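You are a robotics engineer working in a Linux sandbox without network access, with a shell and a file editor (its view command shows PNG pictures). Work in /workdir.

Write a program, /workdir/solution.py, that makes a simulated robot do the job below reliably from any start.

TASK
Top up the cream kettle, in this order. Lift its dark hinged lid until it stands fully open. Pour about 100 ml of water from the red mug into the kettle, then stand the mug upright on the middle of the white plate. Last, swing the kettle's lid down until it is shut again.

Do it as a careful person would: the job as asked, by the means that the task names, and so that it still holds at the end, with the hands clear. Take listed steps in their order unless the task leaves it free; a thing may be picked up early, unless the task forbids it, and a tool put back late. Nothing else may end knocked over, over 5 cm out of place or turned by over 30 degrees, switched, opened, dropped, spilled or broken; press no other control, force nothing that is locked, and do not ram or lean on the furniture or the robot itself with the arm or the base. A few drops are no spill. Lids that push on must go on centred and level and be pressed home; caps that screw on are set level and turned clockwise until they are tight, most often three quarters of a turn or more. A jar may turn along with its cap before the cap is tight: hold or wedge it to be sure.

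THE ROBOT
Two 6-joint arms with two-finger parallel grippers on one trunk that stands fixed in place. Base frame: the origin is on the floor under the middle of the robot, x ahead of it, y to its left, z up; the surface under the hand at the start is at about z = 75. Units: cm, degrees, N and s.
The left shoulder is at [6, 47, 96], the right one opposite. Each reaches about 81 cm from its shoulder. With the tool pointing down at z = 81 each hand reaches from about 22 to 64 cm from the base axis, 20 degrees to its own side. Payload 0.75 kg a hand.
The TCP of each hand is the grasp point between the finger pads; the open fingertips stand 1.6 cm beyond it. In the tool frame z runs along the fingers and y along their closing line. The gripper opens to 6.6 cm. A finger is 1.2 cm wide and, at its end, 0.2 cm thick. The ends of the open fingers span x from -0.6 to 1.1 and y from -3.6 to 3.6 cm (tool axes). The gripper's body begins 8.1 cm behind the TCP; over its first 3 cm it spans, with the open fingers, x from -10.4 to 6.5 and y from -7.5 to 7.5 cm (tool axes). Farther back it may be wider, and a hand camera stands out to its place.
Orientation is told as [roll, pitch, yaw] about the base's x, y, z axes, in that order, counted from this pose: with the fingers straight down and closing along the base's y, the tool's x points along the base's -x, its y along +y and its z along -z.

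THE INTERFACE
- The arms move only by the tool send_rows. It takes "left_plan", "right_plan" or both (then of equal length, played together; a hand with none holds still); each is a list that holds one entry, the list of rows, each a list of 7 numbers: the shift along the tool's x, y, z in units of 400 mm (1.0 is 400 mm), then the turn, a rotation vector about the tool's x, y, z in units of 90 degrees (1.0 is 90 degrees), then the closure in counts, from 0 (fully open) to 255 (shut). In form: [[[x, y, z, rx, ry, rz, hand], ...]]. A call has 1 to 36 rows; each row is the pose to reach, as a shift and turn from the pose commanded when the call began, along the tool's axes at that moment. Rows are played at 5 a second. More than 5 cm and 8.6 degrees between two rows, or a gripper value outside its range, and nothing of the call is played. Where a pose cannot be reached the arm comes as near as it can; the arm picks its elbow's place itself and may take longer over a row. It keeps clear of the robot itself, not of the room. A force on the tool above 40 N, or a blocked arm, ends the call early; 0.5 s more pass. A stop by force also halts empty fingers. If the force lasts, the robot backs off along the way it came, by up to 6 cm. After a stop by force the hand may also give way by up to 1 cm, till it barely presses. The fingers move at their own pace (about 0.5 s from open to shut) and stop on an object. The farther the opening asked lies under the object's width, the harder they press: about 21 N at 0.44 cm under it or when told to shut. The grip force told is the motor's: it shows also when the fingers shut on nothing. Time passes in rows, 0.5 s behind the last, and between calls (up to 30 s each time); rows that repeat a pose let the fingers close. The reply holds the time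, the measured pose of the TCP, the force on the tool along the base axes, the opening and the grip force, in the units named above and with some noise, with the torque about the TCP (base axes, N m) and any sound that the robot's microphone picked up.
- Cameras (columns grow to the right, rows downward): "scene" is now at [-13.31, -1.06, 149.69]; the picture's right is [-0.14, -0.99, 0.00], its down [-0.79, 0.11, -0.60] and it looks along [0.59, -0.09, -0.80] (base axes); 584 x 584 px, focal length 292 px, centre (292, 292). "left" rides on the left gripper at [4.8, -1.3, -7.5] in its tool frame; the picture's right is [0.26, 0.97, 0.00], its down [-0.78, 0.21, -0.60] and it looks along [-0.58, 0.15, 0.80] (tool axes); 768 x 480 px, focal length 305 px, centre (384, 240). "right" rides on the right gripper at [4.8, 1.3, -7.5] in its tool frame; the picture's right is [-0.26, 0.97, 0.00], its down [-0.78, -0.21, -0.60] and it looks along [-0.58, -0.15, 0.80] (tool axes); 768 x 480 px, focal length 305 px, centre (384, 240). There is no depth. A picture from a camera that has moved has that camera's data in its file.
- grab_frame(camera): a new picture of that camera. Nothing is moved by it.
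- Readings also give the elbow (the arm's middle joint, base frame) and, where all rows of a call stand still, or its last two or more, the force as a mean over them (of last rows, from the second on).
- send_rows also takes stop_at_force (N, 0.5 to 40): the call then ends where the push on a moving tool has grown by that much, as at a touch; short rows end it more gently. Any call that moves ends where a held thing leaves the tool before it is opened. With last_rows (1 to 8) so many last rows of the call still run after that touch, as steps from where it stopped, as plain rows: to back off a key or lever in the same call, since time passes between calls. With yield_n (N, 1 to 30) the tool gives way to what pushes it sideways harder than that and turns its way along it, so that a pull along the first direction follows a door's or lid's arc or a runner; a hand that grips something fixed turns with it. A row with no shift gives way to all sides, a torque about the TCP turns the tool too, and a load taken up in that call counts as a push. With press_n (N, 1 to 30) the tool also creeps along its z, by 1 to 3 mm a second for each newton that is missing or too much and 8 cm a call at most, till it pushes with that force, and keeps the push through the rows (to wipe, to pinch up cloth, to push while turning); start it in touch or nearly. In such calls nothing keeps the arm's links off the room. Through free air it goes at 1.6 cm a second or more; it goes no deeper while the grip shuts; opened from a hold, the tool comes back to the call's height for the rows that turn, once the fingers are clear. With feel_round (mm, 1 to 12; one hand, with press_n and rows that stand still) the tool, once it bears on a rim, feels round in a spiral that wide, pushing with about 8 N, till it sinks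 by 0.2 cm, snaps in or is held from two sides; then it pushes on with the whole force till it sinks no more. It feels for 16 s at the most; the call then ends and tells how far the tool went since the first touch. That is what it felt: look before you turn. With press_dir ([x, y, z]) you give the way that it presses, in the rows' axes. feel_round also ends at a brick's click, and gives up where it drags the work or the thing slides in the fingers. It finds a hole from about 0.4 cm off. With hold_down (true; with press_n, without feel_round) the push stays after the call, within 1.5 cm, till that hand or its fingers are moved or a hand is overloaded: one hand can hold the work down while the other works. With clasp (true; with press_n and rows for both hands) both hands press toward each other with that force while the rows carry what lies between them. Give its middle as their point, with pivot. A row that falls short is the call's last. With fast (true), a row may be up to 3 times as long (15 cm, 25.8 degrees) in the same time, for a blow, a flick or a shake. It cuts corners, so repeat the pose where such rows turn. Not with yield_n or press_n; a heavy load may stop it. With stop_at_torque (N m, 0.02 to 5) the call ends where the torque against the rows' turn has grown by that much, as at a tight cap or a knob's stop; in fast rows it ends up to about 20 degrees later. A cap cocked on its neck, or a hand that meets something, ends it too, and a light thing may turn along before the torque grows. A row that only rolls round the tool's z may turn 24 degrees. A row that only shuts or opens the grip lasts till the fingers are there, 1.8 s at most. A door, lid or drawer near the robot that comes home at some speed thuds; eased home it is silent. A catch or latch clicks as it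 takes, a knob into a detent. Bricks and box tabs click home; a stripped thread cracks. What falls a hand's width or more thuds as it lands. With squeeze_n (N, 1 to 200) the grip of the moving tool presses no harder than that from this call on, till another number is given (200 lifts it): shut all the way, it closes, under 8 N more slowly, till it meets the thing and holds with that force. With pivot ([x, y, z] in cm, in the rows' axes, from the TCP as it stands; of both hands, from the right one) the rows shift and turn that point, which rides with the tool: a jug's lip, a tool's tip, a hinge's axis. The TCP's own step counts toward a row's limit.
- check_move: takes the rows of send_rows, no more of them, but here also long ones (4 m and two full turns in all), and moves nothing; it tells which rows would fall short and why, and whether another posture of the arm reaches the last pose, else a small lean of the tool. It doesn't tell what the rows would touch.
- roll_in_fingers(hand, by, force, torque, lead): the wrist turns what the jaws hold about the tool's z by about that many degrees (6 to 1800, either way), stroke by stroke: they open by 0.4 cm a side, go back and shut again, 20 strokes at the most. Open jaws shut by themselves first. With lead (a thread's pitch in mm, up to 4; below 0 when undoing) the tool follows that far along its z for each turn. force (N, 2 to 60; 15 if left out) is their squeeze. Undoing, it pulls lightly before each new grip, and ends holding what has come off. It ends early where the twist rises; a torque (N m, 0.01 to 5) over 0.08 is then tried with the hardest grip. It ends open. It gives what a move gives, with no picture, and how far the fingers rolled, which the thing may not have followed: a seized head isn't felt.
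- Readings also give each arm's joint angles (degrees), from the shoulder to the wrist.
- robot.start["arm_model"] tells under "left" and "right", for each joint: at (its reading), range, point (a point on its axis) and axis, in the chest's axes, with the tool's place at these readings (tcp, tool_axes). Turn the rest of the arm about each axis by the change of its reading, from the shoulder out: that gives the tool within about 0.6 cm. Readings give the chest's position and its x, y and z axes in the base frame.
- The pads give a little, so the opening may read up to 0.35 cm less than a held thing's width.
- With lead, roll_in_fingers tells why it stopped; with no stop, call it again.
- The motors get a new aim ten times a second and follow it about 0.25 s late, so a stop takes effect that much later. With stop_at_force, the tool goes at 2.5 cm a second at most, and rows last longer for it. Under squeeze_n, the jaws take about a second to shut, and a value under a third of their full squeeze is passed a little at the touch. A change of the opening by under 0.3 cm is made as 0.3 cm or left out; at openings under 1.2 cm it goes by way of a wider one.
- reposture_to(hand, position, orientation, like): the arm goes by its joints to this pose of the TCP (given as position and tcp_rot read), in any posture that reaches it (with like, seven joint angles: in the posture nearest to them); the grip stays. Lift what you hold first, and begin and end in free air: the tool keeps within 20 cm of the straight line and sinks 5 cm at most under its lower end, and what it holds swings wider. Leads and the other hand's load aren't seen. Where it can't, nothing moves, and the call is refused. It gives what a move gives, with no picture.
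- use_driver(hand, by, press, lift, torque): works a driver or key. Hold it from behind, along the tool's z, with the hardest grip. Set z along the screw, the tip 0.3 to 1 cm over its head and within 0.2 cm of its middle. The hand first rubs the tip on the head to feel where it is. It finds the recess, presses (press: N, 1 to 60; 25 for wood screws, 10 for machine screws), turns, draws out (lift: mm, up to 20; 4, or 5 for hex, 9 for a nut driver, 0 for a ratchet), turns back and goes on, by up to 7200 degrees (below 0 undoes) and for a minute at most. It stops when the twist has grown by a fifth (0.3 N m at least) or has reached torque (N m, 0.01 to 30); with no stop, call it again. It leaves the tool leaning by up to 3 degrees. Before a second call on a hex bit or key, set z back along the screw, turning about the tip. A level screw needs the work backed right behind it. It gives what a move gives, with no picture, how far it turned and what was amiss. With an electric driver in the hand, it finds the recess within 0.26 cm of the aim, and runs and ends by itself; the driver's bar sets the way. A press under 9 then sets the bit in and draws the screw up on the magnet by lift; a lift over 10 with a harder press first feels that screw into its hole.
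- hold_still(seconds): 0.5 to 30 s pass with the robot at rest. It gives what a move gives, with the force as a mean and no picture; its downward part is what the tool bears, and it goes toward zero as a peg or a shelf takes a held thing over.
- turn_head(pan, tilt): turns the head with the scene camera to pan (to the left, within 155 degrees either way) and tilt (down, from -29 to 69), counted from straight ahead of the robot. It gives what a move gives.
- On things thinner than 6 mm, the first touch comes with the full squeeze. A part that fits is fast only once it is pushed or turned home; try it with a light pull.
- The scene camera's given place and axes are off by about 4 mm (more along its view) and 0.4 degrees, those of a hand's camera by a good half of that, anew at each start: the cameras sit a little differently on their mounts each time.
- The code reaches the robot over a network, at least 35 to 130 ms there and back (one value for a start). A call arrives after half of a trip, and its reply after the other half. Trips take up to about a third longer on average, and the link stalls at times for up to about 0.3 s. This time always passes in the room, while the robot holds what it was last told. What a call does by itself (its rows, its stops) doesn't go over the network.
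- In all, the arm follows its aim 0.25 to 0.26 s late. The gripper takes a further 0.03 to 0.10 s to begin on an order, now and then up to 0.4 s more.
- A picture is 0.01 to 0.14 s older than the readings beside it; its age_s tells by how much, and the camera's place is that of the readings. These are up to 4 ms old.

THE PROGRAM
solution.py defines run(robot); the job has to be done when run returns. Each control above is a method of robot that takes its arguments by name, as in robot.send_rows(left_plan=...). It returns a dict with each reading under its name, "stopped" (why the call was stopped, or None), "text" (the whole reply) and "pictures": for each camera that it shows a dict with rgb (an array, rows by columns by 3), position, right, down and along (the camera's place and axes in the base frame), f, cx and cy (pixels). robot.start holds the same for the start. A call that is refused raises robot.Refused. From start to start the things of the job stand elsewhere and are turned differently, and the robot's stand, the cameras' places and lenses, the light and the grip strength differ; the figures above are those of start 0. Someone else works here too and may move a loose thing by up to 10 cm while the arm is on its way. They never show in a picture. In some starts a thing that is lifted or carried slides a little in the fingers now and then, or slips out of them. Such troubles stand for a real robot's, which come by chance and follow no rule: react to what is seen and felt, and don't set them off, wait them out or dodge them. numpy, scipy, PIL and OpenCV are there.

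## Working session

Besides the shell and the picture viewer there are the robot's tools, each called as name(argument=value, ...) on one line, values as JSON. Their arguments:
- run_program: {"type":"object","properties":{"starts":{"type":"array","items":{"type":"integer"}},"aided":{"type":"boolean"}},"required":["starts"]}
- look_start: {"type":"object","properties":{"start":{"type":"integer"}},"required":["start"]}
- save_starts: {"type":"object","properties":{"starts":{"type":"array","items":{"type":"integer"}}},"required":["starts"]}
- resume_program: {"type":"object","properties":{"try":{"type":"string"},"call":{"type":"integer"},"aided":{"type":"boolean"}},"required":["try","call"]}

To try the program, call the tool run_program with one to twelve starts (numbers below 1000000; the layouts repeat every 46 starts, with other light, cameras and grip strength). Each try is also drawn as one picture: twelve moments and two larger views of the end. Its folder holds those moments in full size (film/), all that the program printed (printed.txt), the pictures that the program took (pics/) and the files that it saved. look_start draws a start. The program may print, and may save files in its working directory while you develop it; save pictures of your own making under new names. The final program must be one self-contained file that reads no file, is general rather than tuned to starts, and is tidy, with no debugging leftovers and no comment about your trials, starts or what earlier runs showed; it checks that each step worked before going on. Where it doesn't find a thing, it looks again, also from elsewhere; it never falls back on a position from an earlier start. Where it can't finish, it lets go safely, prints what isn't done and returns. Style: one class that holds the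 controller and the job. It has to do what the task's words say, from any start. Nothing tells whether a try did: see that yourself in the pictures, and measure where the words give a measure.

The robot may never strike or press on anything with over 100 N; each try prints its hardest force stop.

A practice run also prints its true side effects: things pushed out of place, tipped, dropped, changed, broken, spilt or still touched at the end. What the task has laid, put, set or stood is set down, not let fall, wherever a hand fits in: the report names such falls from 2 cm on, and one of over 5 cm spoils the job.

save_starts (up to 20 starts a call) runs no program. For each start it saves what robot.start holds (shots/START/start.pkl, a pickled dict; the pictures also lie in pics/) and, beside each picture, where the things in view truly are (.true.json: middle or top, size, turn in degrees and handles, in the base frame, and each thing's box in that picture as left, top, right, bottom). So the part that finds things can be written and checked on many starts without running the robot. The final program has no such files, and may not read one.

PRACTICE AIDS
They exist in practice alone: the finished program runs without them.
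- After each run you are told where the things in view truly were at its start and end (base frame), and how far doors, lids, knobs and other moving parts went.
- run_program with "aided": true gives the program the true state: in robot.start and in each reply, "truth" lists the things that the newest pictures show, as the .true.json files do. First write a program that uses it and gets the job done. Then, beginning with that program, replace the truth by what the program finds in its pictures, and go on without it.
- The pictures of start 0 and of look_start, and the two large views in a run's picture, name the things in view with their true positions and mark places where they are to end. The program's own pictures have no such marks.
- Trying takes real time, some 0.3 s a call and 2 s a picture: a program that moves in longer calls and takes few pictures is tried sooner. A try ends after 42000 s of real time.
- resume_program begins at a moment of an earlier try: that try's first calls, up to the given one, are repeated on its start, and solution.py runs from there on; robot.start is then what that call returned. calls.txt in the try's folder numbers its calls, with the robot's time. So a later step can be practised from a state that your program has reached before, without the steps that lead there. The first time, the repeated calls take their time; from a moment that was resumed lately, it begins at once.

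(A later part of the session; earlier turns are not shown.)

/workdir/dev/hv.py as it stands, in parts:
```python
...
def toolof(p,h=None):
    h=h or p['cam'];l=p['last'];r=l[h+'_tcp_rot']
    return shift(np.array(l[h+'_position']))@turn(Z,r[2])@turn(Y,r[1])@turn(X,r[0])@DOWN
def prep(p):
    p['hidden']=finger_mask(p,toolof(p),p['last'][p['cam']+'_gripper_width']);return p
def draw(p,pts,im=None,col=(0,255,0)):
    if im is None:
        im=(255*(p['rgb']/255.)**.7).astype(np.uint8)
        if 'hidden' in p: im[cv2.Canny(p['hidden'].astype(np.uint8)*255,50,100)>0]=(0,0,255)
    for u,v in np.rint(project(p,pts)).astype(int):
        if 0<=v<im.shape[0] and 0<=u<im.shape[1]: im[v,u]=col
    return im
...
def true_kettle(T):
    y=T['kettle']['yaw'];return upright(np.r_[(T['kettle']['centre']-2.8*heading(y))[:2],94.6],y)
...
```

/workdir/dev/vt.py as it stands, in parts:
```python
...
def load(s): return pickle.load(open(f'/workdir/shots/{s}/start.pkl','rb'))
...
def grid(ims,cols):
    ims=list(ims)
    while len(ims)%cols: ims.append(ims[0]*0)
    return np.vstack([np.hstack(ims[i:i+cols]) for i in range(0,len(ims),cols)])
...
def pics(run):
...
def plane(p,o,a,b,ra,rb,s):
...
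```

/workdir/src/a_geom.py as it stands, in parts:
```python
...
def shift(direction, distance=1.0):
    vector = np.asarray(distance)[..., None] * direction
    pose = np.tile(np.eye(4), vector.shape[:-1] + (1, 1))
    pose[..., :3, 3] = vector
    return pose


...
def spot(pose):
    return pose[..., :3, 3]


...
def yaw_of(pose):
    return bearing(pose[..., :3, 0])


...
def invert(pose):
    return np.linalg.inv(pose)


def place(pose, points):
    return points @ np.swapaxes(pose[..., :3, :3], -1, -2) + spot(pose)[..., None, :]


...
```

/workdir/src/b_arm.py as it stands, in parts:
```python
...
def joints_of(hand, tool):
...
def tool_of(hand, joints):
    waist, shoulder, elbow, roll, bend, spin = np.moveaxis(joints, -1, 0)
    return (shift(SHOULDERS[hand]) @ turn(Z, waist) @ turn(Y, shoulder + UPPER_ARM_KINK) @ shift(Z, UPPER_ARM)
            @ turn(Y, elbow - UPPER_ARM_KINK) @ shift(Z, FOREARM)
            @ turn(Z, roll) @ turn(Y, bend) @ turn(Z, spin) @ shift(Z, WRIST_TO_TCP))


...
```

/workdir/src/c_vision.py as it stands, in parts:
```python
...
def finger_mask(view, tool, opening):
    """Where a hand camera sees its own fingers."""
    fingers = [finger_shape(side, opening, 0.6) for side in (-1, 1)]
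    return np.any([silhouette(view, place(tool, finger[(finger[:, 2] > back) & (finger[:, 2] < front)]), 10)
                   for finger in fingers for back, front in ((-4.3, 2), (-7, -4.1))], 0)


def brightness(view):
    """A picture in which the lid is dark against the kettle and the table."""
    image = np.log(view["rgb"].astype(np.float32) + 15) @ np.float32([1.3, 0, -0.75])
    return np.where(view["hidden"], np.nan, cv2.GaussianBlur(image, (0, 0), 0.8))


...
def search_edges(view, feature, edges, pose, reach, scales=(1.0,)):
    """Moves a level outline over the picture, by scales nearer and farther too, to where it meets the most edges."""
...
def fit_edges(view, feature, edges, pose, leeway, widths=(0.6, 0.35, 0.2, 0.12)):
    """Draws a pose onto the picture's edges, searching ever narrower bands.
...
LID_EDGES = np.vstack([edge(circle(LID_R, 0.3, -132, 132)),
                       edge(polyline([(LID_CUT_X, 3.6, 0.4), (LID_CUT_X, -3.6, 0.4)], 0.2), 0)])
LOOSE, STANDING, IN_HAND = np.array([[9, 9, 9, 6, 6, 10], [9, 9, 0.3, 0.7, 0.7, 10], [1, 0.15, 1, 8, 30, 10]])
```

```bash
cd /workdir && cat src/e_ctrl.py src/f_lid.py
```

```text
# ---------------------------------------------------------------- the controller and the job

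class KettleJob:
    def __init__(self, robot):
        self.robot = robot
        self.readings = robot.start
        self.offsets = {hand: np.zeros(6) for hand in SHOULDERS}
        self.camera_shift = {hand: np.zeros(3) for hand in SHOULDERS}
        self.calibrated = set()
        self.commanded = {hand: self.joints(hand) for hand in SHOULDERS}
        self.aimed = {hand: self.tool(hand) for hand in SHOULDERS}
        self.opening = {hand: FULL_OPENING for hand in SHOULDERS}
        self.things = {}
        self.lid_angle = 0.0
        self.holder, self.mug_in_tool = None, None

    # ------------------------------------------------------------ moving

    def joints(self, hand):
        """The joint angles that go with the tool's pose as the motors read it."""
        roll, pitch, yaw = self.readings[hand + "_tcp_rot"]
        return joints_of(hand, upright(self.readings[hand + "_position"], yaw) @ turn(Y, pitch) @ turn(X, roll) @ DOWN)

    def tool(self, hand):
        return tool_of(hand, self.joints(hand) + self.offsets[hand])

    def width(self, hand):
        return self.readings[hand + "_gripper_width"]

    def send(self, hand, commands, openings=None, **limits):
        steps = invert(tool_of(hand, self.commanded[hand])) @ tool_of(hand, np.array(commands))
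        closure = 255 * ramp(np.full(len(steps), self.opening[hand]) if openings is None else openings, FULL_OPENING, 0)
        rows = np.column_stack([spot(steps) / 40, twist_of(steps) / 90, closure])
        self.readings = self.robot.send_rows(**{hand + "_plan": [rows.tolist()]}, **limits)
        self.commanded[hand] = commands[-1]
        if self.readings["stopped"] or "out of reach" in self.readings["text"]:
            self.commanded[hand], self.aimed[hand] = self.joints(hand), self.tool(hand)
            raise RuntimeError(f"the {hand} arm was stopped: {self.readings['stopped'] or 'out of reach'}")

    def grip(self, hand, opening):
        openings = np.r_[np.linspace(min(self.width(hand), FULL_OPENING), opening, 6)[1:], opening, opening]
        self.opening[hand] = opening
        self.send(hand, [self.commanded[hand]] * len(openings), openings)

    def pinch(self, hand, least, most):
        self.grip(hand, 0)
        if not least < self.width(hand) < most:
            raise RuntimeError(f"the {hand} fingers didn't get a good hold")

    def move(self, hand, poses, pace=1.0, touching=False):
        """Eases the tool along a path, making up for the joints' zero errors, sag and friction.

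        In free air the path starts where the tool is. In touch with something it starts where the tool was last
        aimed, so that the push doesn't build up from move to move.
        """
        poses = np.array([self.aimed[hand] if touching else self.tool(hand), *poses])
        before = joints_of(hand, poses[0]) - self.offsets[hand]
        lag = np.clip(self.commanded[hand] - before, -JOINT_PLAY - 1.2, JOINT_PLAY + 1.2)
        play = np.clip(lag - JOINT_SAG, -JOINT_PLAY, JOINT_PLAY)
        sag = lag - play
        self.commanded[hand], self.aimed[hand] = before + lag, poses[-1]
        marks = paces(poses, 1.9 * pace, 4.0 * pace)
        calls = int(np.ceil(marks[-1] / 34))
        ease = (1 - np.cos(np.linspace(0, np.pi, int(marks[-1] / calls) + 3)[1:])) / 2
        for call in range(calls):
            commands = []
            for joints in joints_of(hand, resample(poses, marks, (call + ease) / calls * marks[-1])) - self.offsets[hand]:
                play = np.clip(play + np.clip(6 * (joints - before), -1.2, 1.2), -JOINT_PLAY, JOINT_PLAY)
                commands.append(joints + sag + play)
                before = joints
            self.send(hand, commands)

    def settle(self, hand, pose, tolerance=0.25, pace=0.5):
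        for _ in range(3):
            self.move(hand, [pose], pace)
            if length(spot(self.tool(hand)) - spot(pose)) < tolerance:
                return

    def room(self, *names):
        shapes = {"kettle": kettle_shape(0.8, self.lid_angle), "mug": mug_shape(0.8), "plate": plate_shape(0.8)}
        return cKDTree(np.vstack([place(self.things[name], shapes[name][0]) for name in names or self.things]))

    def travel(self, hand, goal):
        body = hand_shape(2.0, self.opening[hand])
        if hand == self.holder:
            body = np.vstack([body, place(self.mug_in_tool, mug_shape(1.2)[0])])
            legs = route(hand, self.tool(hand), goal, self.room("kettle", "plate"), body, self.mug_in_tool)
        else:
            legs = route(hand, self.tool(hand), goal, self.room(), body)
        for leg in legs:
            self.move(hand, leg[1:], 0.6 if hand == self.holder else 1.0)

    def stand_aside(self, hand):
        """Swings a raised arm about its shoulder, out of the head camera's view of the table."""
        joints = np.tile(joints_of(hand, self.tool(hand)), (20, 1))
        joints[:, 0] = np.linspace(joints[0, 0], 18 * np.sign(SHOULDERS[hand][1]), 20)
        self.move(hand, tool_of(hand, joints[1:]))

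    def park(self, hand):
        outward = 18 * np.sign(SHOULDERS[hand][1])
        self.travel(hand, upright(SHOULDERS[hand] + 34 * heading(outward) + 14 * Z, outward) @ DOWN)

    # ------------------------------------------------------------ looking

    def picture(self, camera):
        """A new picture; a hand camera's place is corrected by its arm's calibration."""
        view = dict(self.robot.grab_frame(camera=camera)["pictures"][camera])
        keys = "right", "down", "along", "position"
        view["pose"] = np.vstack([np.column_stack([view[key] for key in keys]), [0, 0, 0, 1]])
        if camera in SHOULDERS:
            in_tool = shift(self.camera_shift[camera]) @ invert(tool_of(camera, self.joints(camera))) @ view["pose"]
            view["pose"] = self.tool(camera) @ in_tool
        view.update(zip(keys, view["pose"][:3].T))
        if camera in SHOULDERS:
            view["hidden"] = finger_mask(view, self.tool(camera), self.width(camera))
        return view

    def survey(self, *names):
        """Finds things with the head camera, turning the head to look again for any that it misses."""
        all_round = range(0, 360, 10)
        looks = {"kettle": (kettle_shape(0.22, self.lid_angle), KETTLE_HEIGHT, 9.5, all_round),
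                 "mug": (mug_shape(0.18), MUG_HEIGHT, 6.5, all_round), "plate": (plate_shape(0.22), PLATE_HEIGHT, 11.6, [0])}
        least_quality = {"kettle": 0.48, "mug": 0.4, "plate": 0.58}
        missing = set(names)
        pan, tilt = self.robot.start["head pan, tilt"]
        for aside, lower in ((0, 0), (20, -5), (-20, -5), (0, -10)):
            if aside or lower:
                self.readings = self.robot.turn_head(pan=pan + aside, tilt=tilt + lower)
            view = self.picture("scene")
            maps = colour_maps(view)
            for name in sorted(missing):
                match = find_shape(view, maps, *looks[name])
                if match["quality"] > least_quality[name]:
                    self.things[name] = match["pose"]
                    missing.remove(name)
            if not missing:
                return
        raise RuntimeError("can't see the " + " or the ".join(sorted(missing)))

    def sighting(self, hand, name, view):
        """A standing thing's pose in a hand camera's picture, or None if it isn't near where it was."""
        feature, edges = {"kettle": (brightness, KETTLE_RIM if self.lid_angle > 45 else LID_EDGES),
                          "mug": (warmth, MUG_RIM), "plate": (warmth, PLATE_RIM)}[name]
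        if hand == self.holder:
            view = dict(view, hidden=view["hidden"] | silhouette(view, place(self.held_mug(), mug_shape(1.0)[0]), 8))
        scales, leeway = ([1.0], STANDING) if hand in self.calibrated else (np.arange(0.86, 1.17, 0.025), LOOSE)
        ajar = lid_pose(self.lid_angle) if edges is LID_EDGES else np.eye(4)
        rough = search_edges(view, feature(view), edges, self.things[name] @ ajar, 5.0, scales)
        pose, share = fit_edges(view, feature(view), edges, rough, leeway)
        return pose @ invert(ajar) if share > 0.5 else None

    def locate(self, hand, name):
        """Takes a thing's place from a new picture of a hand camera, and returns the picture."""
        view = self.picture(hand)
        pose = self.sighting(hand, name, view)
        if pose is None:
            raise RuntimeError(f"the {name} isn't where it was")
        self.things[name] = upright(spot(pose), yaw_of(pose) + (handle_turn(view, pose) if name == "mug" else 0))
        return view

    def viewpoints(self, hand, name, count):
        camera = invert(self.tool(hand)) @ self.picture(hand)["pose"]
        return viewpoints(hand, self.things[name], camera, self.room(), count)

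    def calibrate(self, hand, name):
        """Looks at one thing in several postures to learn the zero errors of an arm's joints."""
        if hand in self.calibrated:
            return
        self.opening[hand] = FULL_OPENING
        joints, seen = [], []
        for pose in self.viewpoints(hand, name, 5):
            self.travel(hand, pose)
            sighting = self.sighting(hand, name, self.picture(hand))
            if sighting is None:
                raise RuntimeError(f"the {name} isn't where it was")
            joints.append(self.joints(hand))
            seen.append(invert(self.tool(hand)) @ sighting)
        offsets, camera_shift, misses = fit_offsets(hand, np.array(joints), np.array(seen), self.things[name])
        if np.sum(misses < 0.35) < 4:
            raise RuntimeError(f"the looks at the {name} don't agree")
        self.offsets[hand], self.camera_shift[hand] = offsets, camera_shift
        self.calibrated.add(hand)
        self.locate(hand, name)

    # ------------------------------------------------------------ the mug in the hand

    def held_mug(self):
        return self.tool(self.holder) @ self.mug_in_tool

    def check_hold(self):
        """Sees how the mug sits in the fingers now."""
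        view, tool = self.picture(self.holder), self.tool(self.holder)
        rim = edge(place(self.mug_in_tool, MUG_RIM[:, :3]))
        moved, share = max((fit_edges(view, warmth(view), rim, tool, IN_HAND, (1.2, 0.7, 0.35, 0.18, 0.1)[first:])
                            for first in (2, 0)), key=lambda fit: fit[1])
        if share < 0.5 or self.width(self.holder) < 0.15:
            raise RuntimeError("the mug isn't in the fingers")
        self.mug_in_tool = invert(tool) @ moved @ self.mug_in_tool

    def pick_up(self, hand, grip):
        self.opening[hand] = RIM_OPENING
        self.travel(hand, self.things["mug"] @ shift(Z, 6) @ grip)
        self.locate(hand, "mug")
        self.settle(hand, self.things["mug"] @ shift(Z, 4) @ grip)
        self.settle(hand, self.things["mug"] @ grip)
        self.pinch(hand, 0.15, 1.6)
        self.holder, self.mug_in_tool = hand, invert(self.tool(hand)) @ self.things["mug"]
        self.move(hand, [shift(Z, 2) @ self.tool(hand)], 0.25)
        self.check_hold()

    def set_down(self, goal):
        hand = self.holder
        self.settle(hand, shift(Z, 1.2) @ goal @ invert(self.mug_in_tool), pace=0.3)
        self.move(hand, [shift(Z, -0.4) @ goal @ invert(self.mug_in_tool)], 0.15)
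        self.things["mug"], self.holder = goal, None
        self.grip(hand, RIM_OPENING)
        self.move(hand, [shift(Z, 6) @ self.tool(hand)], 0.5)

    # ------------------------------------------------------------ the lid

    def take_knob(self, hand, grip):
        hold = knob_grip(self.lid_angle, *grip)
        self.opening[hand] = KNOB_OPENING
        self.travel(hand, self.things["kettle"] @ hold @ BACK)
        if self.lid_angle < LID_OPEN:
            self.locate(hand, "kettle")
        self.settle(hand, self.things["kettle"] @ hold)
        self.pinch(hand, 1.5, 2.9)

    def swing_by_knob(self, hand, grip, angle, pace):
        self.move(hand, self.things["kettle"] @ knob_grip(np.linspace(self.lid_angle, angle, 20)[1:], *grip), pace, touching=True)
        self.lid_angle = angle

    def let_go(self, hand, opening):
        self.grip(hand, opening)
        self.move(hand, [self.tool(hand) @ BACK], 0.5)

    def swing_by_fork(self, hand, side, shutting):
        path = self.things["kettle"] @ fork_path(side, shutting)
        self.opening[hand] = FORK_OPENING
        self.travel(hand, path[0])
        self.settle(hand, path[6])
        for stage in path[7:].reshape(-1, 6, 4, 4):
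            self.move(hand, stage, 0.35, touching=True)
```

```bash
cd /workdir/dev && cat mk.sh lg.sh harness.py e12.py hv.py vt.py
```

```text
#!/bin/bash
# mk.sh experiment.py -> solution.py
cd /workdir; cat src/[a-g]_*.py dev/harness.py dev/$1 > solution.py; python3 -c "import ast;ast.parse(open('/workdir/solution.py').read())"
#!/bin/bash
# lg.sh RUN FROM_REGEX [K|M] : compact log
f=/workdir/runs/$1/dev.txt
if [ "$3" = M ]; then c='s/\| lid.*M \[/M [/'; else c='s/ M \[[^]]*\] [-0-9.]+ [0-9]+//'; fi
sed -n "/$2/,\$p" $f | grep -v PIC | sed -E "$c; s/ t [0-9.]+ \[[^]]*\] e \[[^]]*\]//; s/body>//; s/>move//; s/ +/ /g; s/\[ /[/g" | cut -c1-200


import pickle, sys, time, traceback
np.set_printoptions(precision=2, suppress=True, linewidth=220)
class Tap:
    """Wraps the robot: logs every call with the truth."""
    def __init__(s, robot):
        s.r = robot; s.start = robot.start; s.Refused = robot.Refused; s.log = []; s.T = {}; s.f = open('dev.txt', 'w'); s.n = 0; s.np = 0; s.job = None
        s.take(robot.start, 'start')
    def take(s, rep, tag):
        for t in rep.get('truth') or []:
            if t['name'] == 'mug' and abs(t['size'][1] - 7.8) > .05: continue
            s.T[t['name']] = t
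        rep = dict(rep)
        if s.job is not None:
            j = s.job; rep['job'] = dict(things={k: v.copy() for k, v in j.things.items()}, mug_in_tool=j.mug_in_tool, holder=j.holder, lid_angle=j.lid_angle, offsets=dict(j.offsets), camera_shift=dict(j.camera_shift), calibrated=set(j.calibrated), commanded=dict(j.commanded), aimed=dict(j.aimed))
        s.log.append((tag, rep))
    def say(s, *a): print(*a, file=s.f)
    def truth(s):
        T = s.T
        if not all(k in T for k in ('kettle lid', 'kettle', 'mug')): return ''
        return f"| lid {T['kettle lid']['now']} K {T['kettle']['centre']} {T['kettle']['yaw']} {T['kettle']['tilt']} M {T['mug']['centre']} {T['mug']['yaw']} {T['mug']['tilt']}".replace(', ', ',')
    def __getattr__(s, name):
        def call(**kw):
            st = [f.name for f in traceback.extract_stack()[:-1]]
            st = [n for n in st[st.index('dev_run') + 1:] if n not in ('send', '<genexpr>', '<lambda>', 'picture', 'run', 'attempt')]
            tag = '>'.join(st[-3:])
            rep = getattr(s.r, name)(**kw); s.n += 1; s.take(rep, tag); s.log[-1][1]['args'] = kw
            if name == 'grab_frame':
                s.say(s.n, tag, 'PIC', s.np, kw['camera']); s.np += 1
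            else:
                s.np += len(rep.get('pictures') or {})
                h = 'right' if 'right_plan' in kw else 'left' if 'left_plan' in kw else (s.job and s.job.holder) or 'left'
                ex = {k: v for k, v in rep.items() if not k.startswith(('left', 'right', 'chest', 'head')) and k not in ('text', 'truth', 'pictures', 'time_s', 'stops so far') and v is not None}
                err = np.array(rep[h + '_position']) - spot(s.job.aimed[h])
                s.say(s.n, tag, h[0], 't', rep['time_s'], np.round(rep[h + '_position'], 1), 'e', np.round(err, 1), 'F', np.round(rep[h + '_force']).astype(int), 'w', rep[h + '_gripper_width'], s.truth(), ex or '')
            return rep
        return call
    def true(s, name):
        T = s.T
        if name == 'mug': return upright(np.r_[(T['mug']['centre'] - 1.9 * heading(T['mug']['yaw']))[:2], T['mug']['centre'][2] + 4.75], T['mug']['yaw'])
        if name == 'kettle': return upright(np.r_[(T['kettle']['centre'] - 2.8 * heading(T['kettle']['yaw']))[:2], 94.6], T['kettle']['yaw'])
        return shift(np.r_[T['side plate']['centre'][:2], 77.2])
def dev_run(robot, make, body):
    tap = Tap(robot); t0 = time.process_time()
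    try:
        job = make(tap); tap.job = job; body(job, tap)
    except Exception:
        tap.say(traceback.format_exc()); print(traceback.format_exc()[-700:])
    finally:
        tap.say('cpu', time.process_time() - t0); tap.f.close(); pickle.dump(tap.log, open('log.pkl', 'wb'))
def fmt(p): return f'{spot(p)} {twist_of(p)}'

class Dev(KettleJob):
    def sighting(s, hand, name, view):
        p = super().sighting(hand, name, view); t = s.robot
        t.say('     sight', name, None if p is None else (f'{spot(p) - spot(t.true(name))} {twist_of(p @ invert(t.true(name))).round(1)}' if t.T else spot(p)), 'share %.2f' % LAST[1]); return p
    def locate(s, hand, name):
        v = super().locate(hand, name); t = s.robot
        if t.T and name == 'mug': t.say('     yaw err', round(wrap(yaw_of(s.things[name]) - yaw_of(t.true(name)))))
        return v
    def calibrate(s, hand, name):
        if hand in s.calibrated: return
        super().calibrate(hand, name); s.robot.say('     CAL', hand, s.offsets[hand], s.camera_shift[hand])
    def check_hold(s):
        v = super().check_hold(); t = s.robot; m = s.held_mug()
        t.say('     hold tcp-in-mug', spot(invert(s.mug_in_tool)), 'axis-in-tool', np.degrees(np.arcsin(s.mug_in_tool[:2, 2])).round(1), 'tilt %.1f' % tilt_of(m), 'share %.2f' % LAST[1],
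              *((t.T['mug']['tilt'], 'err', place(m, np.array([[1.9, 0, -4.75]]))[0] - t.T['mug']['centre']) if t.T else ())); return v
LAST = [None, 0]; _fit = fit_edges
def fit_edges(*a, **k):
    LAST[:] = _fit(*a, **k); return tuple(LAST)
def body(j, tap):
    h = 'left'
    j.stand_aside('left'); j.stand_aside('right'); j.survey('kettle', 'mug', 'plate')
    j.calibrate(h, 'kettle'); K0 = tap.true('kettle')
    def G(sw, lean, roll, up, rot): return shift(KNOB) @ shift(Z, up) @ turn(Y, rot) @ turn(Z, sw) @ DOWN @ turn(Y, lean) @ turn(X, roll) @ shift(-PAD)
    def st():
        c = place(invert(K0), np.array([tap.T['kettle lid']['centre']]))[0]; K = j.things['kettle'][:3, :3]
        return ' | L%.0f t%d x%.1f z%.1f F%.0f M%.2f' % (tap.T['kettle lid']['now'], tap.T['kettle']['tilt'], c[0], c[2] - .3, j.readings['left_force'][2], (j.readings['left_moment'] @ K)[1])
    C = combinations(range(0, 360, 10), range(-60, 61, 10), (0,))
    P = j.things['kettle'] @ G(*C[..., None], np.array([0, 0, 3.]), np.array([0, 0, 30.])); P[:, 0] = P[:, 0] @ BACK
    c = path_strain(h, P) + 8 * np.cos(np.radians(C[0])) ** 2 + (C[1] / 60) ** 2; i = c.argmin(); g = C[:, i]; tap.say('== grip', g, c[i].round(1))
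    j.take_knob(h, (g[0], g[1], g[1]))
    for name, steps in (('pull', [(u, 0) for u in (1, 1.5, 2, 2.5, 3, 3.5, 4)]), ('couple', [(0, 10), (.5, 15), (1, 20), (1.5, 24), (2, 28), (2.5, 32), (3, 36)])):
        o = '== ' + name
        for up, rot in steps:
            j.move(h, [j.things['kettle'] @ G(*g, up, rot)], .5, touching=True); o += st()
            if tap.T['kettle lid']['now'] > 2.5: tap.say(o, 'OPEN', j.readings['left_grip_force']); return
            if tap.T['kettle lid']['centre'][2] > 96.5: break
        tap.say(o); j.move(h, [j.things['kettle'] @ G(*g, 0, 0)], .3, touching=True)
def run(robot): dev_run(robot, Dev, body)
import time,vt,sys,glob
for f in sorted(glob.glob('/workdir/src/[a-e]_*.py')): exec(compile(open(f).read(),f,'exec'))
np.set_printoptions(precision=2,suppress=True,linewidth=200)
def toolof(p,h=None):
    h=h or p['cam'];l=p['last'];r=l[h+'_tcp_rot']
    return shift(np.array(l[h+'_position']))@turn(Z,r[2])@turn(Y,r[1])@turn(X,r[0])@DOWN
def prep(p):
    p['hidden']=finger_mask(p,toolof(p),p['last'][p['cam']+'_gripper_width']);return p
def draw(p,pts,im=None,col=(0,255,0)):
    if im is None:
        im=(255*(p['rgb']/255.)**.7).astype(np.uint8)
        if 'hidden' in p: im[cv2.Canny(p['hidden'].astype(np.uint8)*255,50,100)>0]=(0,0,255)
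    for u,v in np.rint(project(p,pts)).astype(int):
        if 0<=v<im.shape[0] and 0<=u<im.shape[1]: im[v,u]=col
    return im
def true_mug(T): return upright(np.r_[(T['mug']['centre']-1.9*heading(T['mug']['yaw']))[:2],T['mug']['centre'][2]+4.75],T['mug']['yaw'])
def true_kettle(T):
    y=T['kettle']['yaw'];return upright(np.r_[(T['kettle']['centre']-2.8*heading(y))[:2],94.6],y)
def true_plate(T): return shift(np.r_[T['side plate']['centre'][:2],77.2])
import pickle,json,cv2,numpy as np
def load(s): return pickle.load(open(f'/workdir/shots/{s}/start.pkl','rb'))
def truth(s):
    T={}
    for c in ['scene','left','right']:
        for t in json.load(open(f'/workdir/shots/{s}/pics/000_{c}.true.json'))['things']: T.setdefault(t['name'],t)
    return T
def proj(p,X):
    D=np.asarray(X,float)-p['position']; z=D@p['along']
    return np.stack([p['cx']+p['f']*(D@p['right'])/z,p['cy']+p['f']*(D@p['down'])/z],-1)
def plan(p,c,half,n,rot=0):
    g=np.linspace(half,-half,n); X,Y=np.meshgrid(g,g,indexing='ij')
    cs,sn=np.cos(np.radians(rot)),np.sin(np.radians(rot))
    uv=proj(p,np.stack([c[0]+cs*X-sn*Y,c[1]+sn*X+cs*Y,np.full_like(X,c[2])],-1)).astype(np.float32)-.5
    return cv2.remap(p['rgb'],uv[...,0],uv[...,1],cv2.INTER_CUBIC)
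def grid(ims,cols):
    ims=list(ims)
    while len(ims)%cols: ims.append(ims[0]*0)
    return np.vstack([np.hstack(ims[i:i+cols]) for i in range(0,len(ims),cols)])
def out(im,name='a'): cv2.imwrite(f'/workdir/v/{name}.png',im[:,:,::-1])
def label(im,t):
    im=np.ascontiguousarray(im); cv2.putText(im,str(t),(3,15),0,.5,(255,255,0),1); return im
def pics(run):
    L=pickle.load(open(f'/workdir/runs/{run}/log.pkl','rb'));P=[];last=L[0][1];T={}
    for i,(t,r) in enumerate(L):
        if 'left_position' in r: last=r
        for th in r.get('truth') or []:
            if th['name']=='mug' and th['size'][1]!=7.8: continue
            T[th['name']]=th
        if i:
            for c,p in r.get('pictures',{}).items(): P.append(dict(p,cam=c,tag=t,last=last,T=dict(T),job=r.get('job'),call=i))
    return P
def plane(p,o,a,b,ra,rb,s):
    A,B=np.meshgrid(np.arange(ra[0],ra[1],1/s),np.arange(rb[0],rb[1],1/s))
    uv=proj(p,o+A[...,None]*a+B[...,None]*b).astype(np.float32)-.5
    im=cv2.remap(p['rgb'],uv[...,0],uv[...,1],cv2.INTER_CUBIC)
    im=(255*(im/255.)**.55).astype(np.uint8)
    st=2 if s<40 else 1
    for x in range(int(ra[0]),int(ra[1]),st):
        cv2.putText(im,str(x),(int((x-ra[0])*s)-5,12),0,.4,(255,255,0),1)
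        for y in range(int(rb[0]),int(rb[1]),st):
            cv2.circle(im,(int((x-ra[0])*s),int((y-rb[0])*s)),1,(255,0,0),-1)
            if x==int(ra[0]): cv2.putText(im,str(y),(2,int((y-rb[0])*s)+4),0,.4,(255,255,0),1)
    return im
```

```bash
cd /workdir && ls runs && grep -l "was stopped" runs/*/dev.txt && for f in $(grep -l "stand_aside.*stopped" runs/*/dev.txt); do echo $f; head -4 $f | cut -c1-400; done; cd dev; cat > q1.py <<'E'
from hv import *
for s in range(36):
    S=vt.load(s); print(s,*[np.round(joints_of(h,toolof({'last':S},h))).astype(int) for h in ('left','right')],np.round(S['left_position']),np.round(S['right_position']))
E
python3 q1.py
```

```text
003_start0
004_start0
004_start1
005_start0
006_start0
007_start0
008_start0
008_start1
008_start2
009_start10
009_start20
010_start12
010_start20
010_start27
010_start32
011_start13
011_start20
012_start13
012_start20
012_start7
013_start1
013_start21
014_start12
015_start1
015_start33
015_start4
016_start14
016_start16
016_start22
016_start24
016_start33
016_start4
016_start6
016_start8
runs/011_start13/dev.txt
runs/012_start20/dev.txt
runs/012_start7/dev.txt
runs/015_start4/dev.txt
runs/016_start8/dev.txt
runs/016_start8/dev.txt
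1 body>stand_aside>move l t 7.7 [ 50.1  61.7 115.4] e [0.5 0.5 0.5] F [-22  -8 -20] w 6.6 | lid -0.0 K [43.4,6.8,84.8] -150.0 0 M [25.5,-16.6,79.7] -172.0 0 {'stopped': 'stopped in row 35 (left hand): the force on the tool passed its limit at 40 N (the readings are from after the stop); the commanded pose is now the measured one', 'stopped in row 35 (left hand)': 'the force on the tool passed its 
Traceback (most recent call last):
  File "solution.py", line 932, in dev_run
    job = make(tap); tap.job = job; body(job, tap)
0 [-60  11  58   0 112 -59] [ 60  25  36   0 120  60] [ 26.  13. 115.] [ 28.  -8. 115.]
1 [-60  14  54   0 113 -60] [ 60  18  47   0 115  60] [ 26.  12. 115.] [ 27. -11. 115.]
2 [ 47 -14  89   0 107  47] [ 61  28  32   0 121  61] [ 24.  67. 114.] [ 28.  -8. 115.]
3 [ 42 -14  89   0 106  42] [ 60  18  47   0 115  60] [ 26.  65. 114.] [ 27. -11. 115.]
4 [-49   1  71   0 109 -49] [ 61  33  22   0 123  61] [ 29.  21. 115.] [ 29.  -6. 115.]
5 [-60  23  40   0 118 -60] [ 50   8  63   0 111  50] [ 28.   9. 115.] [ 30. -18. 115.]
6 [ 63 -14  89   0 107  63] [  0 -19  91   0 109   0] [ 18.  71. 115.] [ 30. -47. 116.]
7 [-49   2  70   0 109 -49] [ 61  25  36   0 120  60] [ 29.  20. 115.] [ 28.  -9. 115.]
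8 [-61  33  22   0 125 -61] [ 60  15  52   0 114  60] [ 28.   7. 115.] [ 27. -12. 115.]
9 [-49   2  69   0 109 -49] [  0 -19  91   0 109   0] [ 29.  20. 115.] [ 30. -47. 116.]
10 [ 52 -14  88   0 107  52] [  0 -19  91   0 109   0] [ 23.  68. 115.] [ 30. -47. 116.]
11 [-49   1  71   0 109 -49] [  0 -19  91   0 109   0] [ 29.  21. 115.] [ 30. -47. 116.]
12 [-60  15  52   0 113 -60] [ 61  29  30   0 122  61] [ 27.  12. 115.] [ 28.  -8. 115.]
13 [-60  11  58   0 112 -60] [ 60  25  37   0 119  60] [ 26.  13. 115.] [ 28.  -9. 115.]
14 [-49  -3  69   0 114 -49] [  0 -19  91   0 109   0] [ 27.  23. 118.] [ 30. -47. 116.]
15 [-60  19  46   0 116 -60] [ 50   6  65   0 110  50] [ 27.  10. 115.] [ 30. -19. 115.]
16 [ 49 -14  89   0 107  49] [ 60  22  41   0 118  60] [ 24.  67. 115.] [ 27.  -9. 115.]
17 [-49   5  66   0 110 -49] [  0 -19  91   0 109   0] [ 30.  19. 115.] [ 30. -47. 116.]
18 [ 41 -14  89   0 107  41] [ 60  15  52   0 114  60] [ 26.  65. 114.] [ 27. -12. 115.]
19 [-60  13  55   0 113 -60] [ 60  18  47   0 115  60] [ 26.  12. 115.] [ 27. -10. 115.]
20 [-60  20  45   0 116 -60] [ 50   7  63   0 110  50] [ 27.  10. 115.] [ 30. -18. 115.]
21 [ 39 -14  89   0 106  39] [ 50  10  60   0 111  50] [ 27.  64. 114.] [ 31. -17. 115.]
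22 [-60  17  49   0 115 -60] [ 60  18  48   0 115  60] [ 27.  11. 115.] [ 27. -11. 115.]
23 [-49  -1  73   0 108 -49] [  0 -19  91   0 109   0] [ 28.  21. 115.] [ 30. -47. 116.]
24 [-49  -1  73   0 108 -49] [  0 -19  91   0 109   0] [ 28.  22. 115.] [ 30. -47. 116.]
25 [-49   2  63   0 116 -49] [  0 -19  91   0 109   0] [ 28.  21. 119.] [ 30. -47. 116.]
26 [-37  -8  81   0 107 -37] [  0 -19  91   0 109   0] [ 30.  29. 115.] [ 30. -47. 116.]
27 [-50   8  61   0 111 -50] [ 60  24  38   0 119  60] [ 31.  18. 115.] [ 28.  -9. 115.]
28 [-20 -12  85   0 107 -20] [  0 -19  91   0 109   0] [ 32.  37. 115.] [ 30. -47. 116.]
29 [-49   4  62   0 115 -49] [  0 -19  91   0 109   0] [ 29.  20. 118.] [ 30. -47. 116.]
30 [-37  -8  81   0 107 -37] [  0 -19  91   0 109   0] [ 30.  29. 115.] [ 30. -47. 116.]
31 [-60  21  44   0 116 -60] [ 60  16  50   0 114  60] [ 27.  10. 115.] [ 27. -11. 115.]
32 [-17  -9  82   0 107 -17] [  0 -19  91   0 109   0] [ 34.  38. 115.] [ 30. -47. 116.]
33 [ 43 -14  89   0 107  43] [ 60  21  43   0 117  60] [ 26.  65. 114.] [ 27. -10. 115.]
34 [-49   1  71   0 109 -49] [ 61  25  36   0 119  60] [ 29.  21. 115.] [ 28.  -8. 115.]
35 [-60  22  42   0 117 -60] [ 50  10  59   0 111  50] [ 27.  10. 115.] [ 31. -17. 115.]
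```

```bash
cd /workdir/dev; cat > q2.py <<'E'
from hv import *
ims=[]
for run in ('016_start6','016_start22','016_start33','016_start16'):
    p=prep([q for q in vt.pics(run) if q['cam']!='scene'][-1]); J=p['job']; K=J['things']['kettle']
    if p['cam'] in J['calibrated']:
        h=p['cam'];t0=toolof(p);P=np.eye(4);P[:3]=np.column_stack([p[k] for k in ('right','down','along','position')])
        t1=tool_of(h,joints_of(h,t0)+J['offsets'][h]);P=t1@shift(J['camera_shift'][h])@invert(t0)@P;p.update(zip(('right','down','along','position'),P[:3].T))
    f=brightness(p)
    rough=search_edges(p,f,LID_EDGES,K,5.0,np.arange(.86,1.17,.025))
    pose,sh=fit_edges(p,f,LID_EDGES,rough,LOOSE)
    print(run,spot(K),spot(true_kettle(p['T'])),spot(rough),spot(pose),sh)
    im=draw(p,place(K,LID_EDGES[:,:3]),col=(255,0,0));draw(p,place(rough,LID_EDGES[:,:3]),im,(255,255,0));draw(p,place(pose,LID_EDGES[:,:3]),im)
    g=np.nan_to_num(f,nan=np.nanmin(f));g=((g-g.min())/np.ptp(g)*255).astype(np.uint8)
    ims+= [im,np.dstack([g]*3)]
vt.out(vt.grid(ims[:4],2))
E
python3 q2.py
```

```text
016_start6 [54.1 28.2 94.6] [54.14 28.73 94.6 ] [55.91 34.19 91.97] [56.46 35.56 89.61] 0.22957359623810478
016_start22 [46.2  9.  94.6] [46.6   9.29 94.6 ] [51.84  5.86 92.23] [50.76  5.54 93.13] 0.26168927851073237
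016_start33 [47.67 14.91 94.62] [47.87 14.23 94.6 ] [49.12 14.16 93.76] [48.21 13.83 93.9 ] 0.27121027162510636
016_start16 [56.31 23.22 94.79] [56.18 21.54 94.6 ] [54.88 28.19 93.06] [56.39 28.25 91.01] 0.3613287976950654
```

View /workdir/v/a.png

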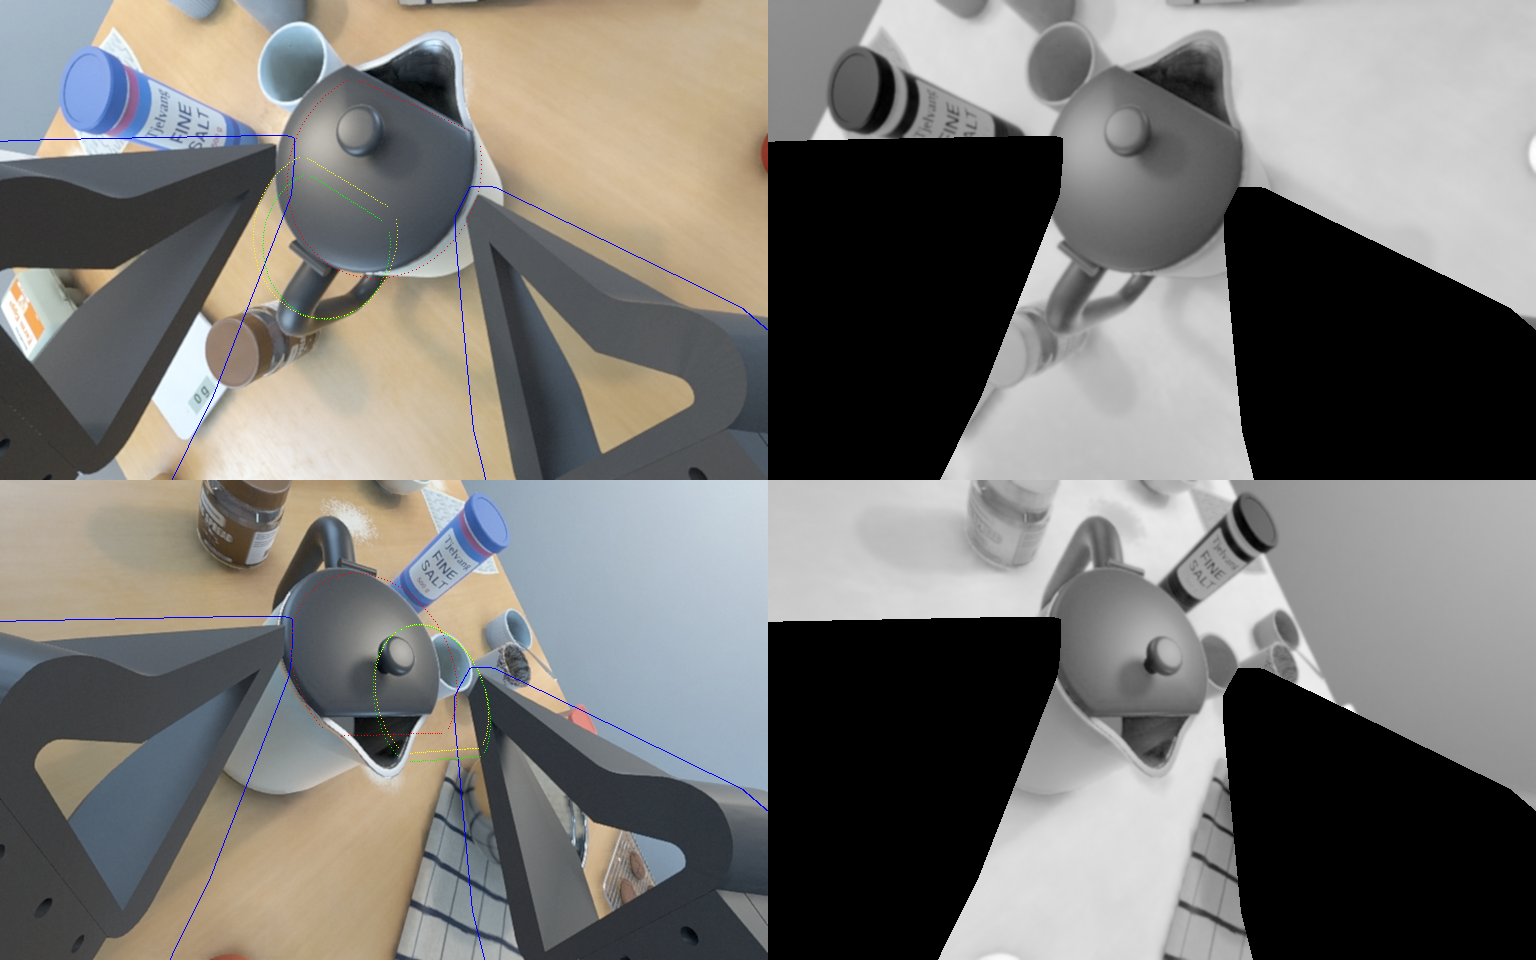

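```bash
cd /workdir/dev; cat >> hv.py <<'E'
def corrected(p,J=None):
    J=J or p['job'];h=p['cam'];p=dict(p);t0=toolof(p);P=np.eye(4);P[:3]=np.column_stack([p[k] for k in ('right','down','along','position')])
    t1=tool_of(h,joints_of(h,t0)+J['offsets'][h]);P=t1@shift(J['camera_shift'][h])@invert(t0)@P;p.update(zip(('right','down','along','position'),P[:3].T));p['pose']=P;p['tool']=t1
    p['hidden']=finger_mask(p,t1,p['last'][h+'_gripper_width']);return p
E
cat > q3.py <<'E'
from hv import *
ims=[]
P=[q for q in vt.pics('015_start1') if q['cam']!='scene']
for q in P: print(q['call'],q['tag'],q['T']['kettle lid']['now'])
J=P[-1]['job']
for q in (P[5],P[-1]):
    p=corrected(q,J);K=J['things']['kettle'];print(spot(K),yaw_of(K),spot(true_kettle(p['T'])),p['T']['kettle']['yaw'],spot(invert(K)@p['pose']))
    ims.append(vt.plane(p,spot(K),K[:3,0],-K[:3,1],(-10,9),(-8,8),40))
vt.out(vt.grid(ims,2))
E
python3 q3.py
```

```text
4 calibrate>calibrate>viewpoints -0.0
6 body>calibrate>calibrate -0.0
8 body>calibrate>calibrate -0.0
11 body>calibrate>calibrate -0.0
14 body>calibrate>calibrate -0.0
16 body>calibrate>calibrate -0.0
17 calibrate>locate>locate -0.0
23 take_knob>locate>locate -0.0
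33 body>locate>locate 2.9
46 body>viewpoints 81.8
49 body 81.8
53 body 81.8
55 body 81.8
69 take_knob>locate>locate 2.8
77 body 2.9
[44.03 11.14 94.85] -28.821469330250647 [44.7  11.04 94.6 ] -31.0 [-6.95  3.81 16.54]
[44.03 11.14 94.85] -28.821469330250647 [44.53 11.21 94.6 ] -28.0 [-7.62  4.07 14.51]
```

View /workdir/v/a.png

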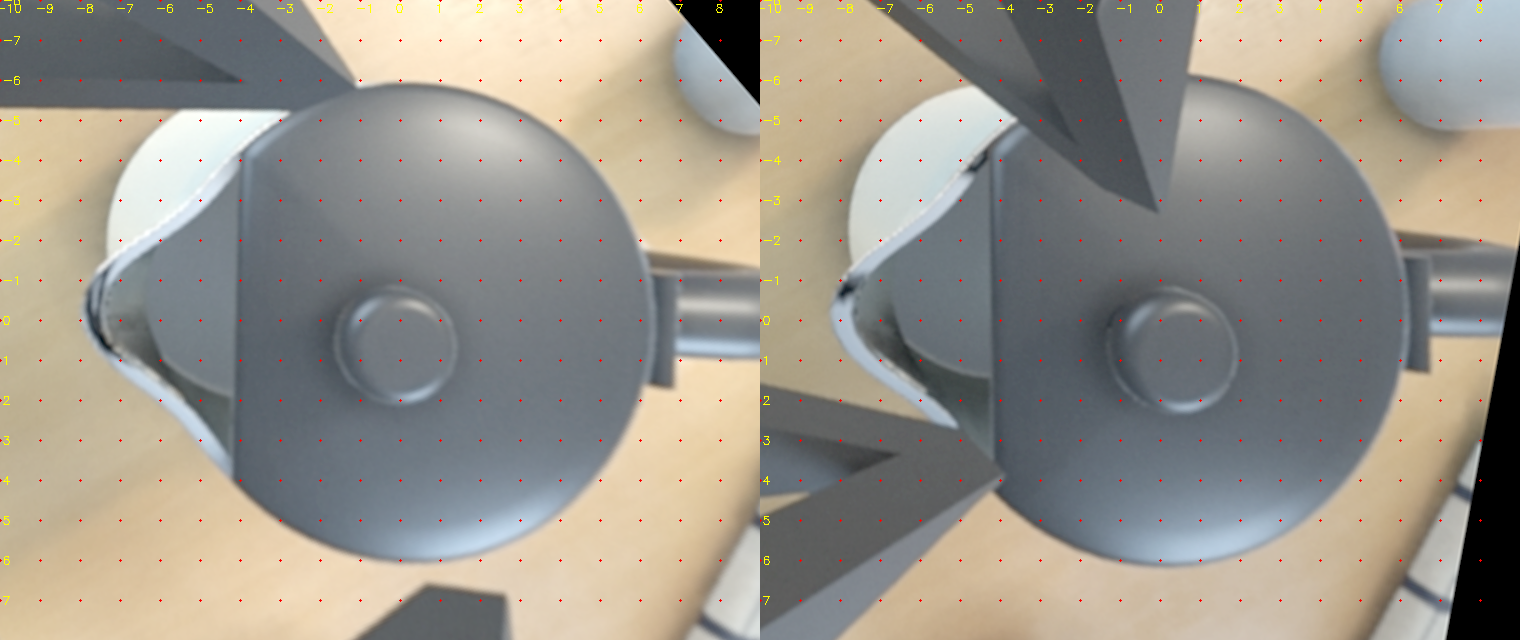

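```bash
cd /workdir/dev; cat > q3.py <<'E'
from hv import *
ims=[]
P=[q for q in vt.pics('015_start1') if q['cam']!='scene']
J=P[-1]['job']
for q in P[9:13]:
    p=corrected(q,J);K=J['things']['kettle'];print(spot(invert(K)@p['pose']),p['T']['kettle']['yaw'],spot(true_kettle(p['T'])))
    ims.append(vt.plane(p,spot(K),K[:3,0],-K[:3,1],(-10,9),(-8,8),36))
vt.out(vt.grid(ims,2))
E
python3 q3.py
```

```text
[-29.67  34.14  22.29] -30.0 [44.58 11.1  94.6 ]
[-13.44   7.22  10.96] -30.0 [44.58 11.1  94.6 ]
[-10.47   6.28  14.54] -30.0 [44.58 11.1  94.6 ]
[-12.39  -0.14  14.96] -30.0 [44.58 11.1  94.6 ]
```

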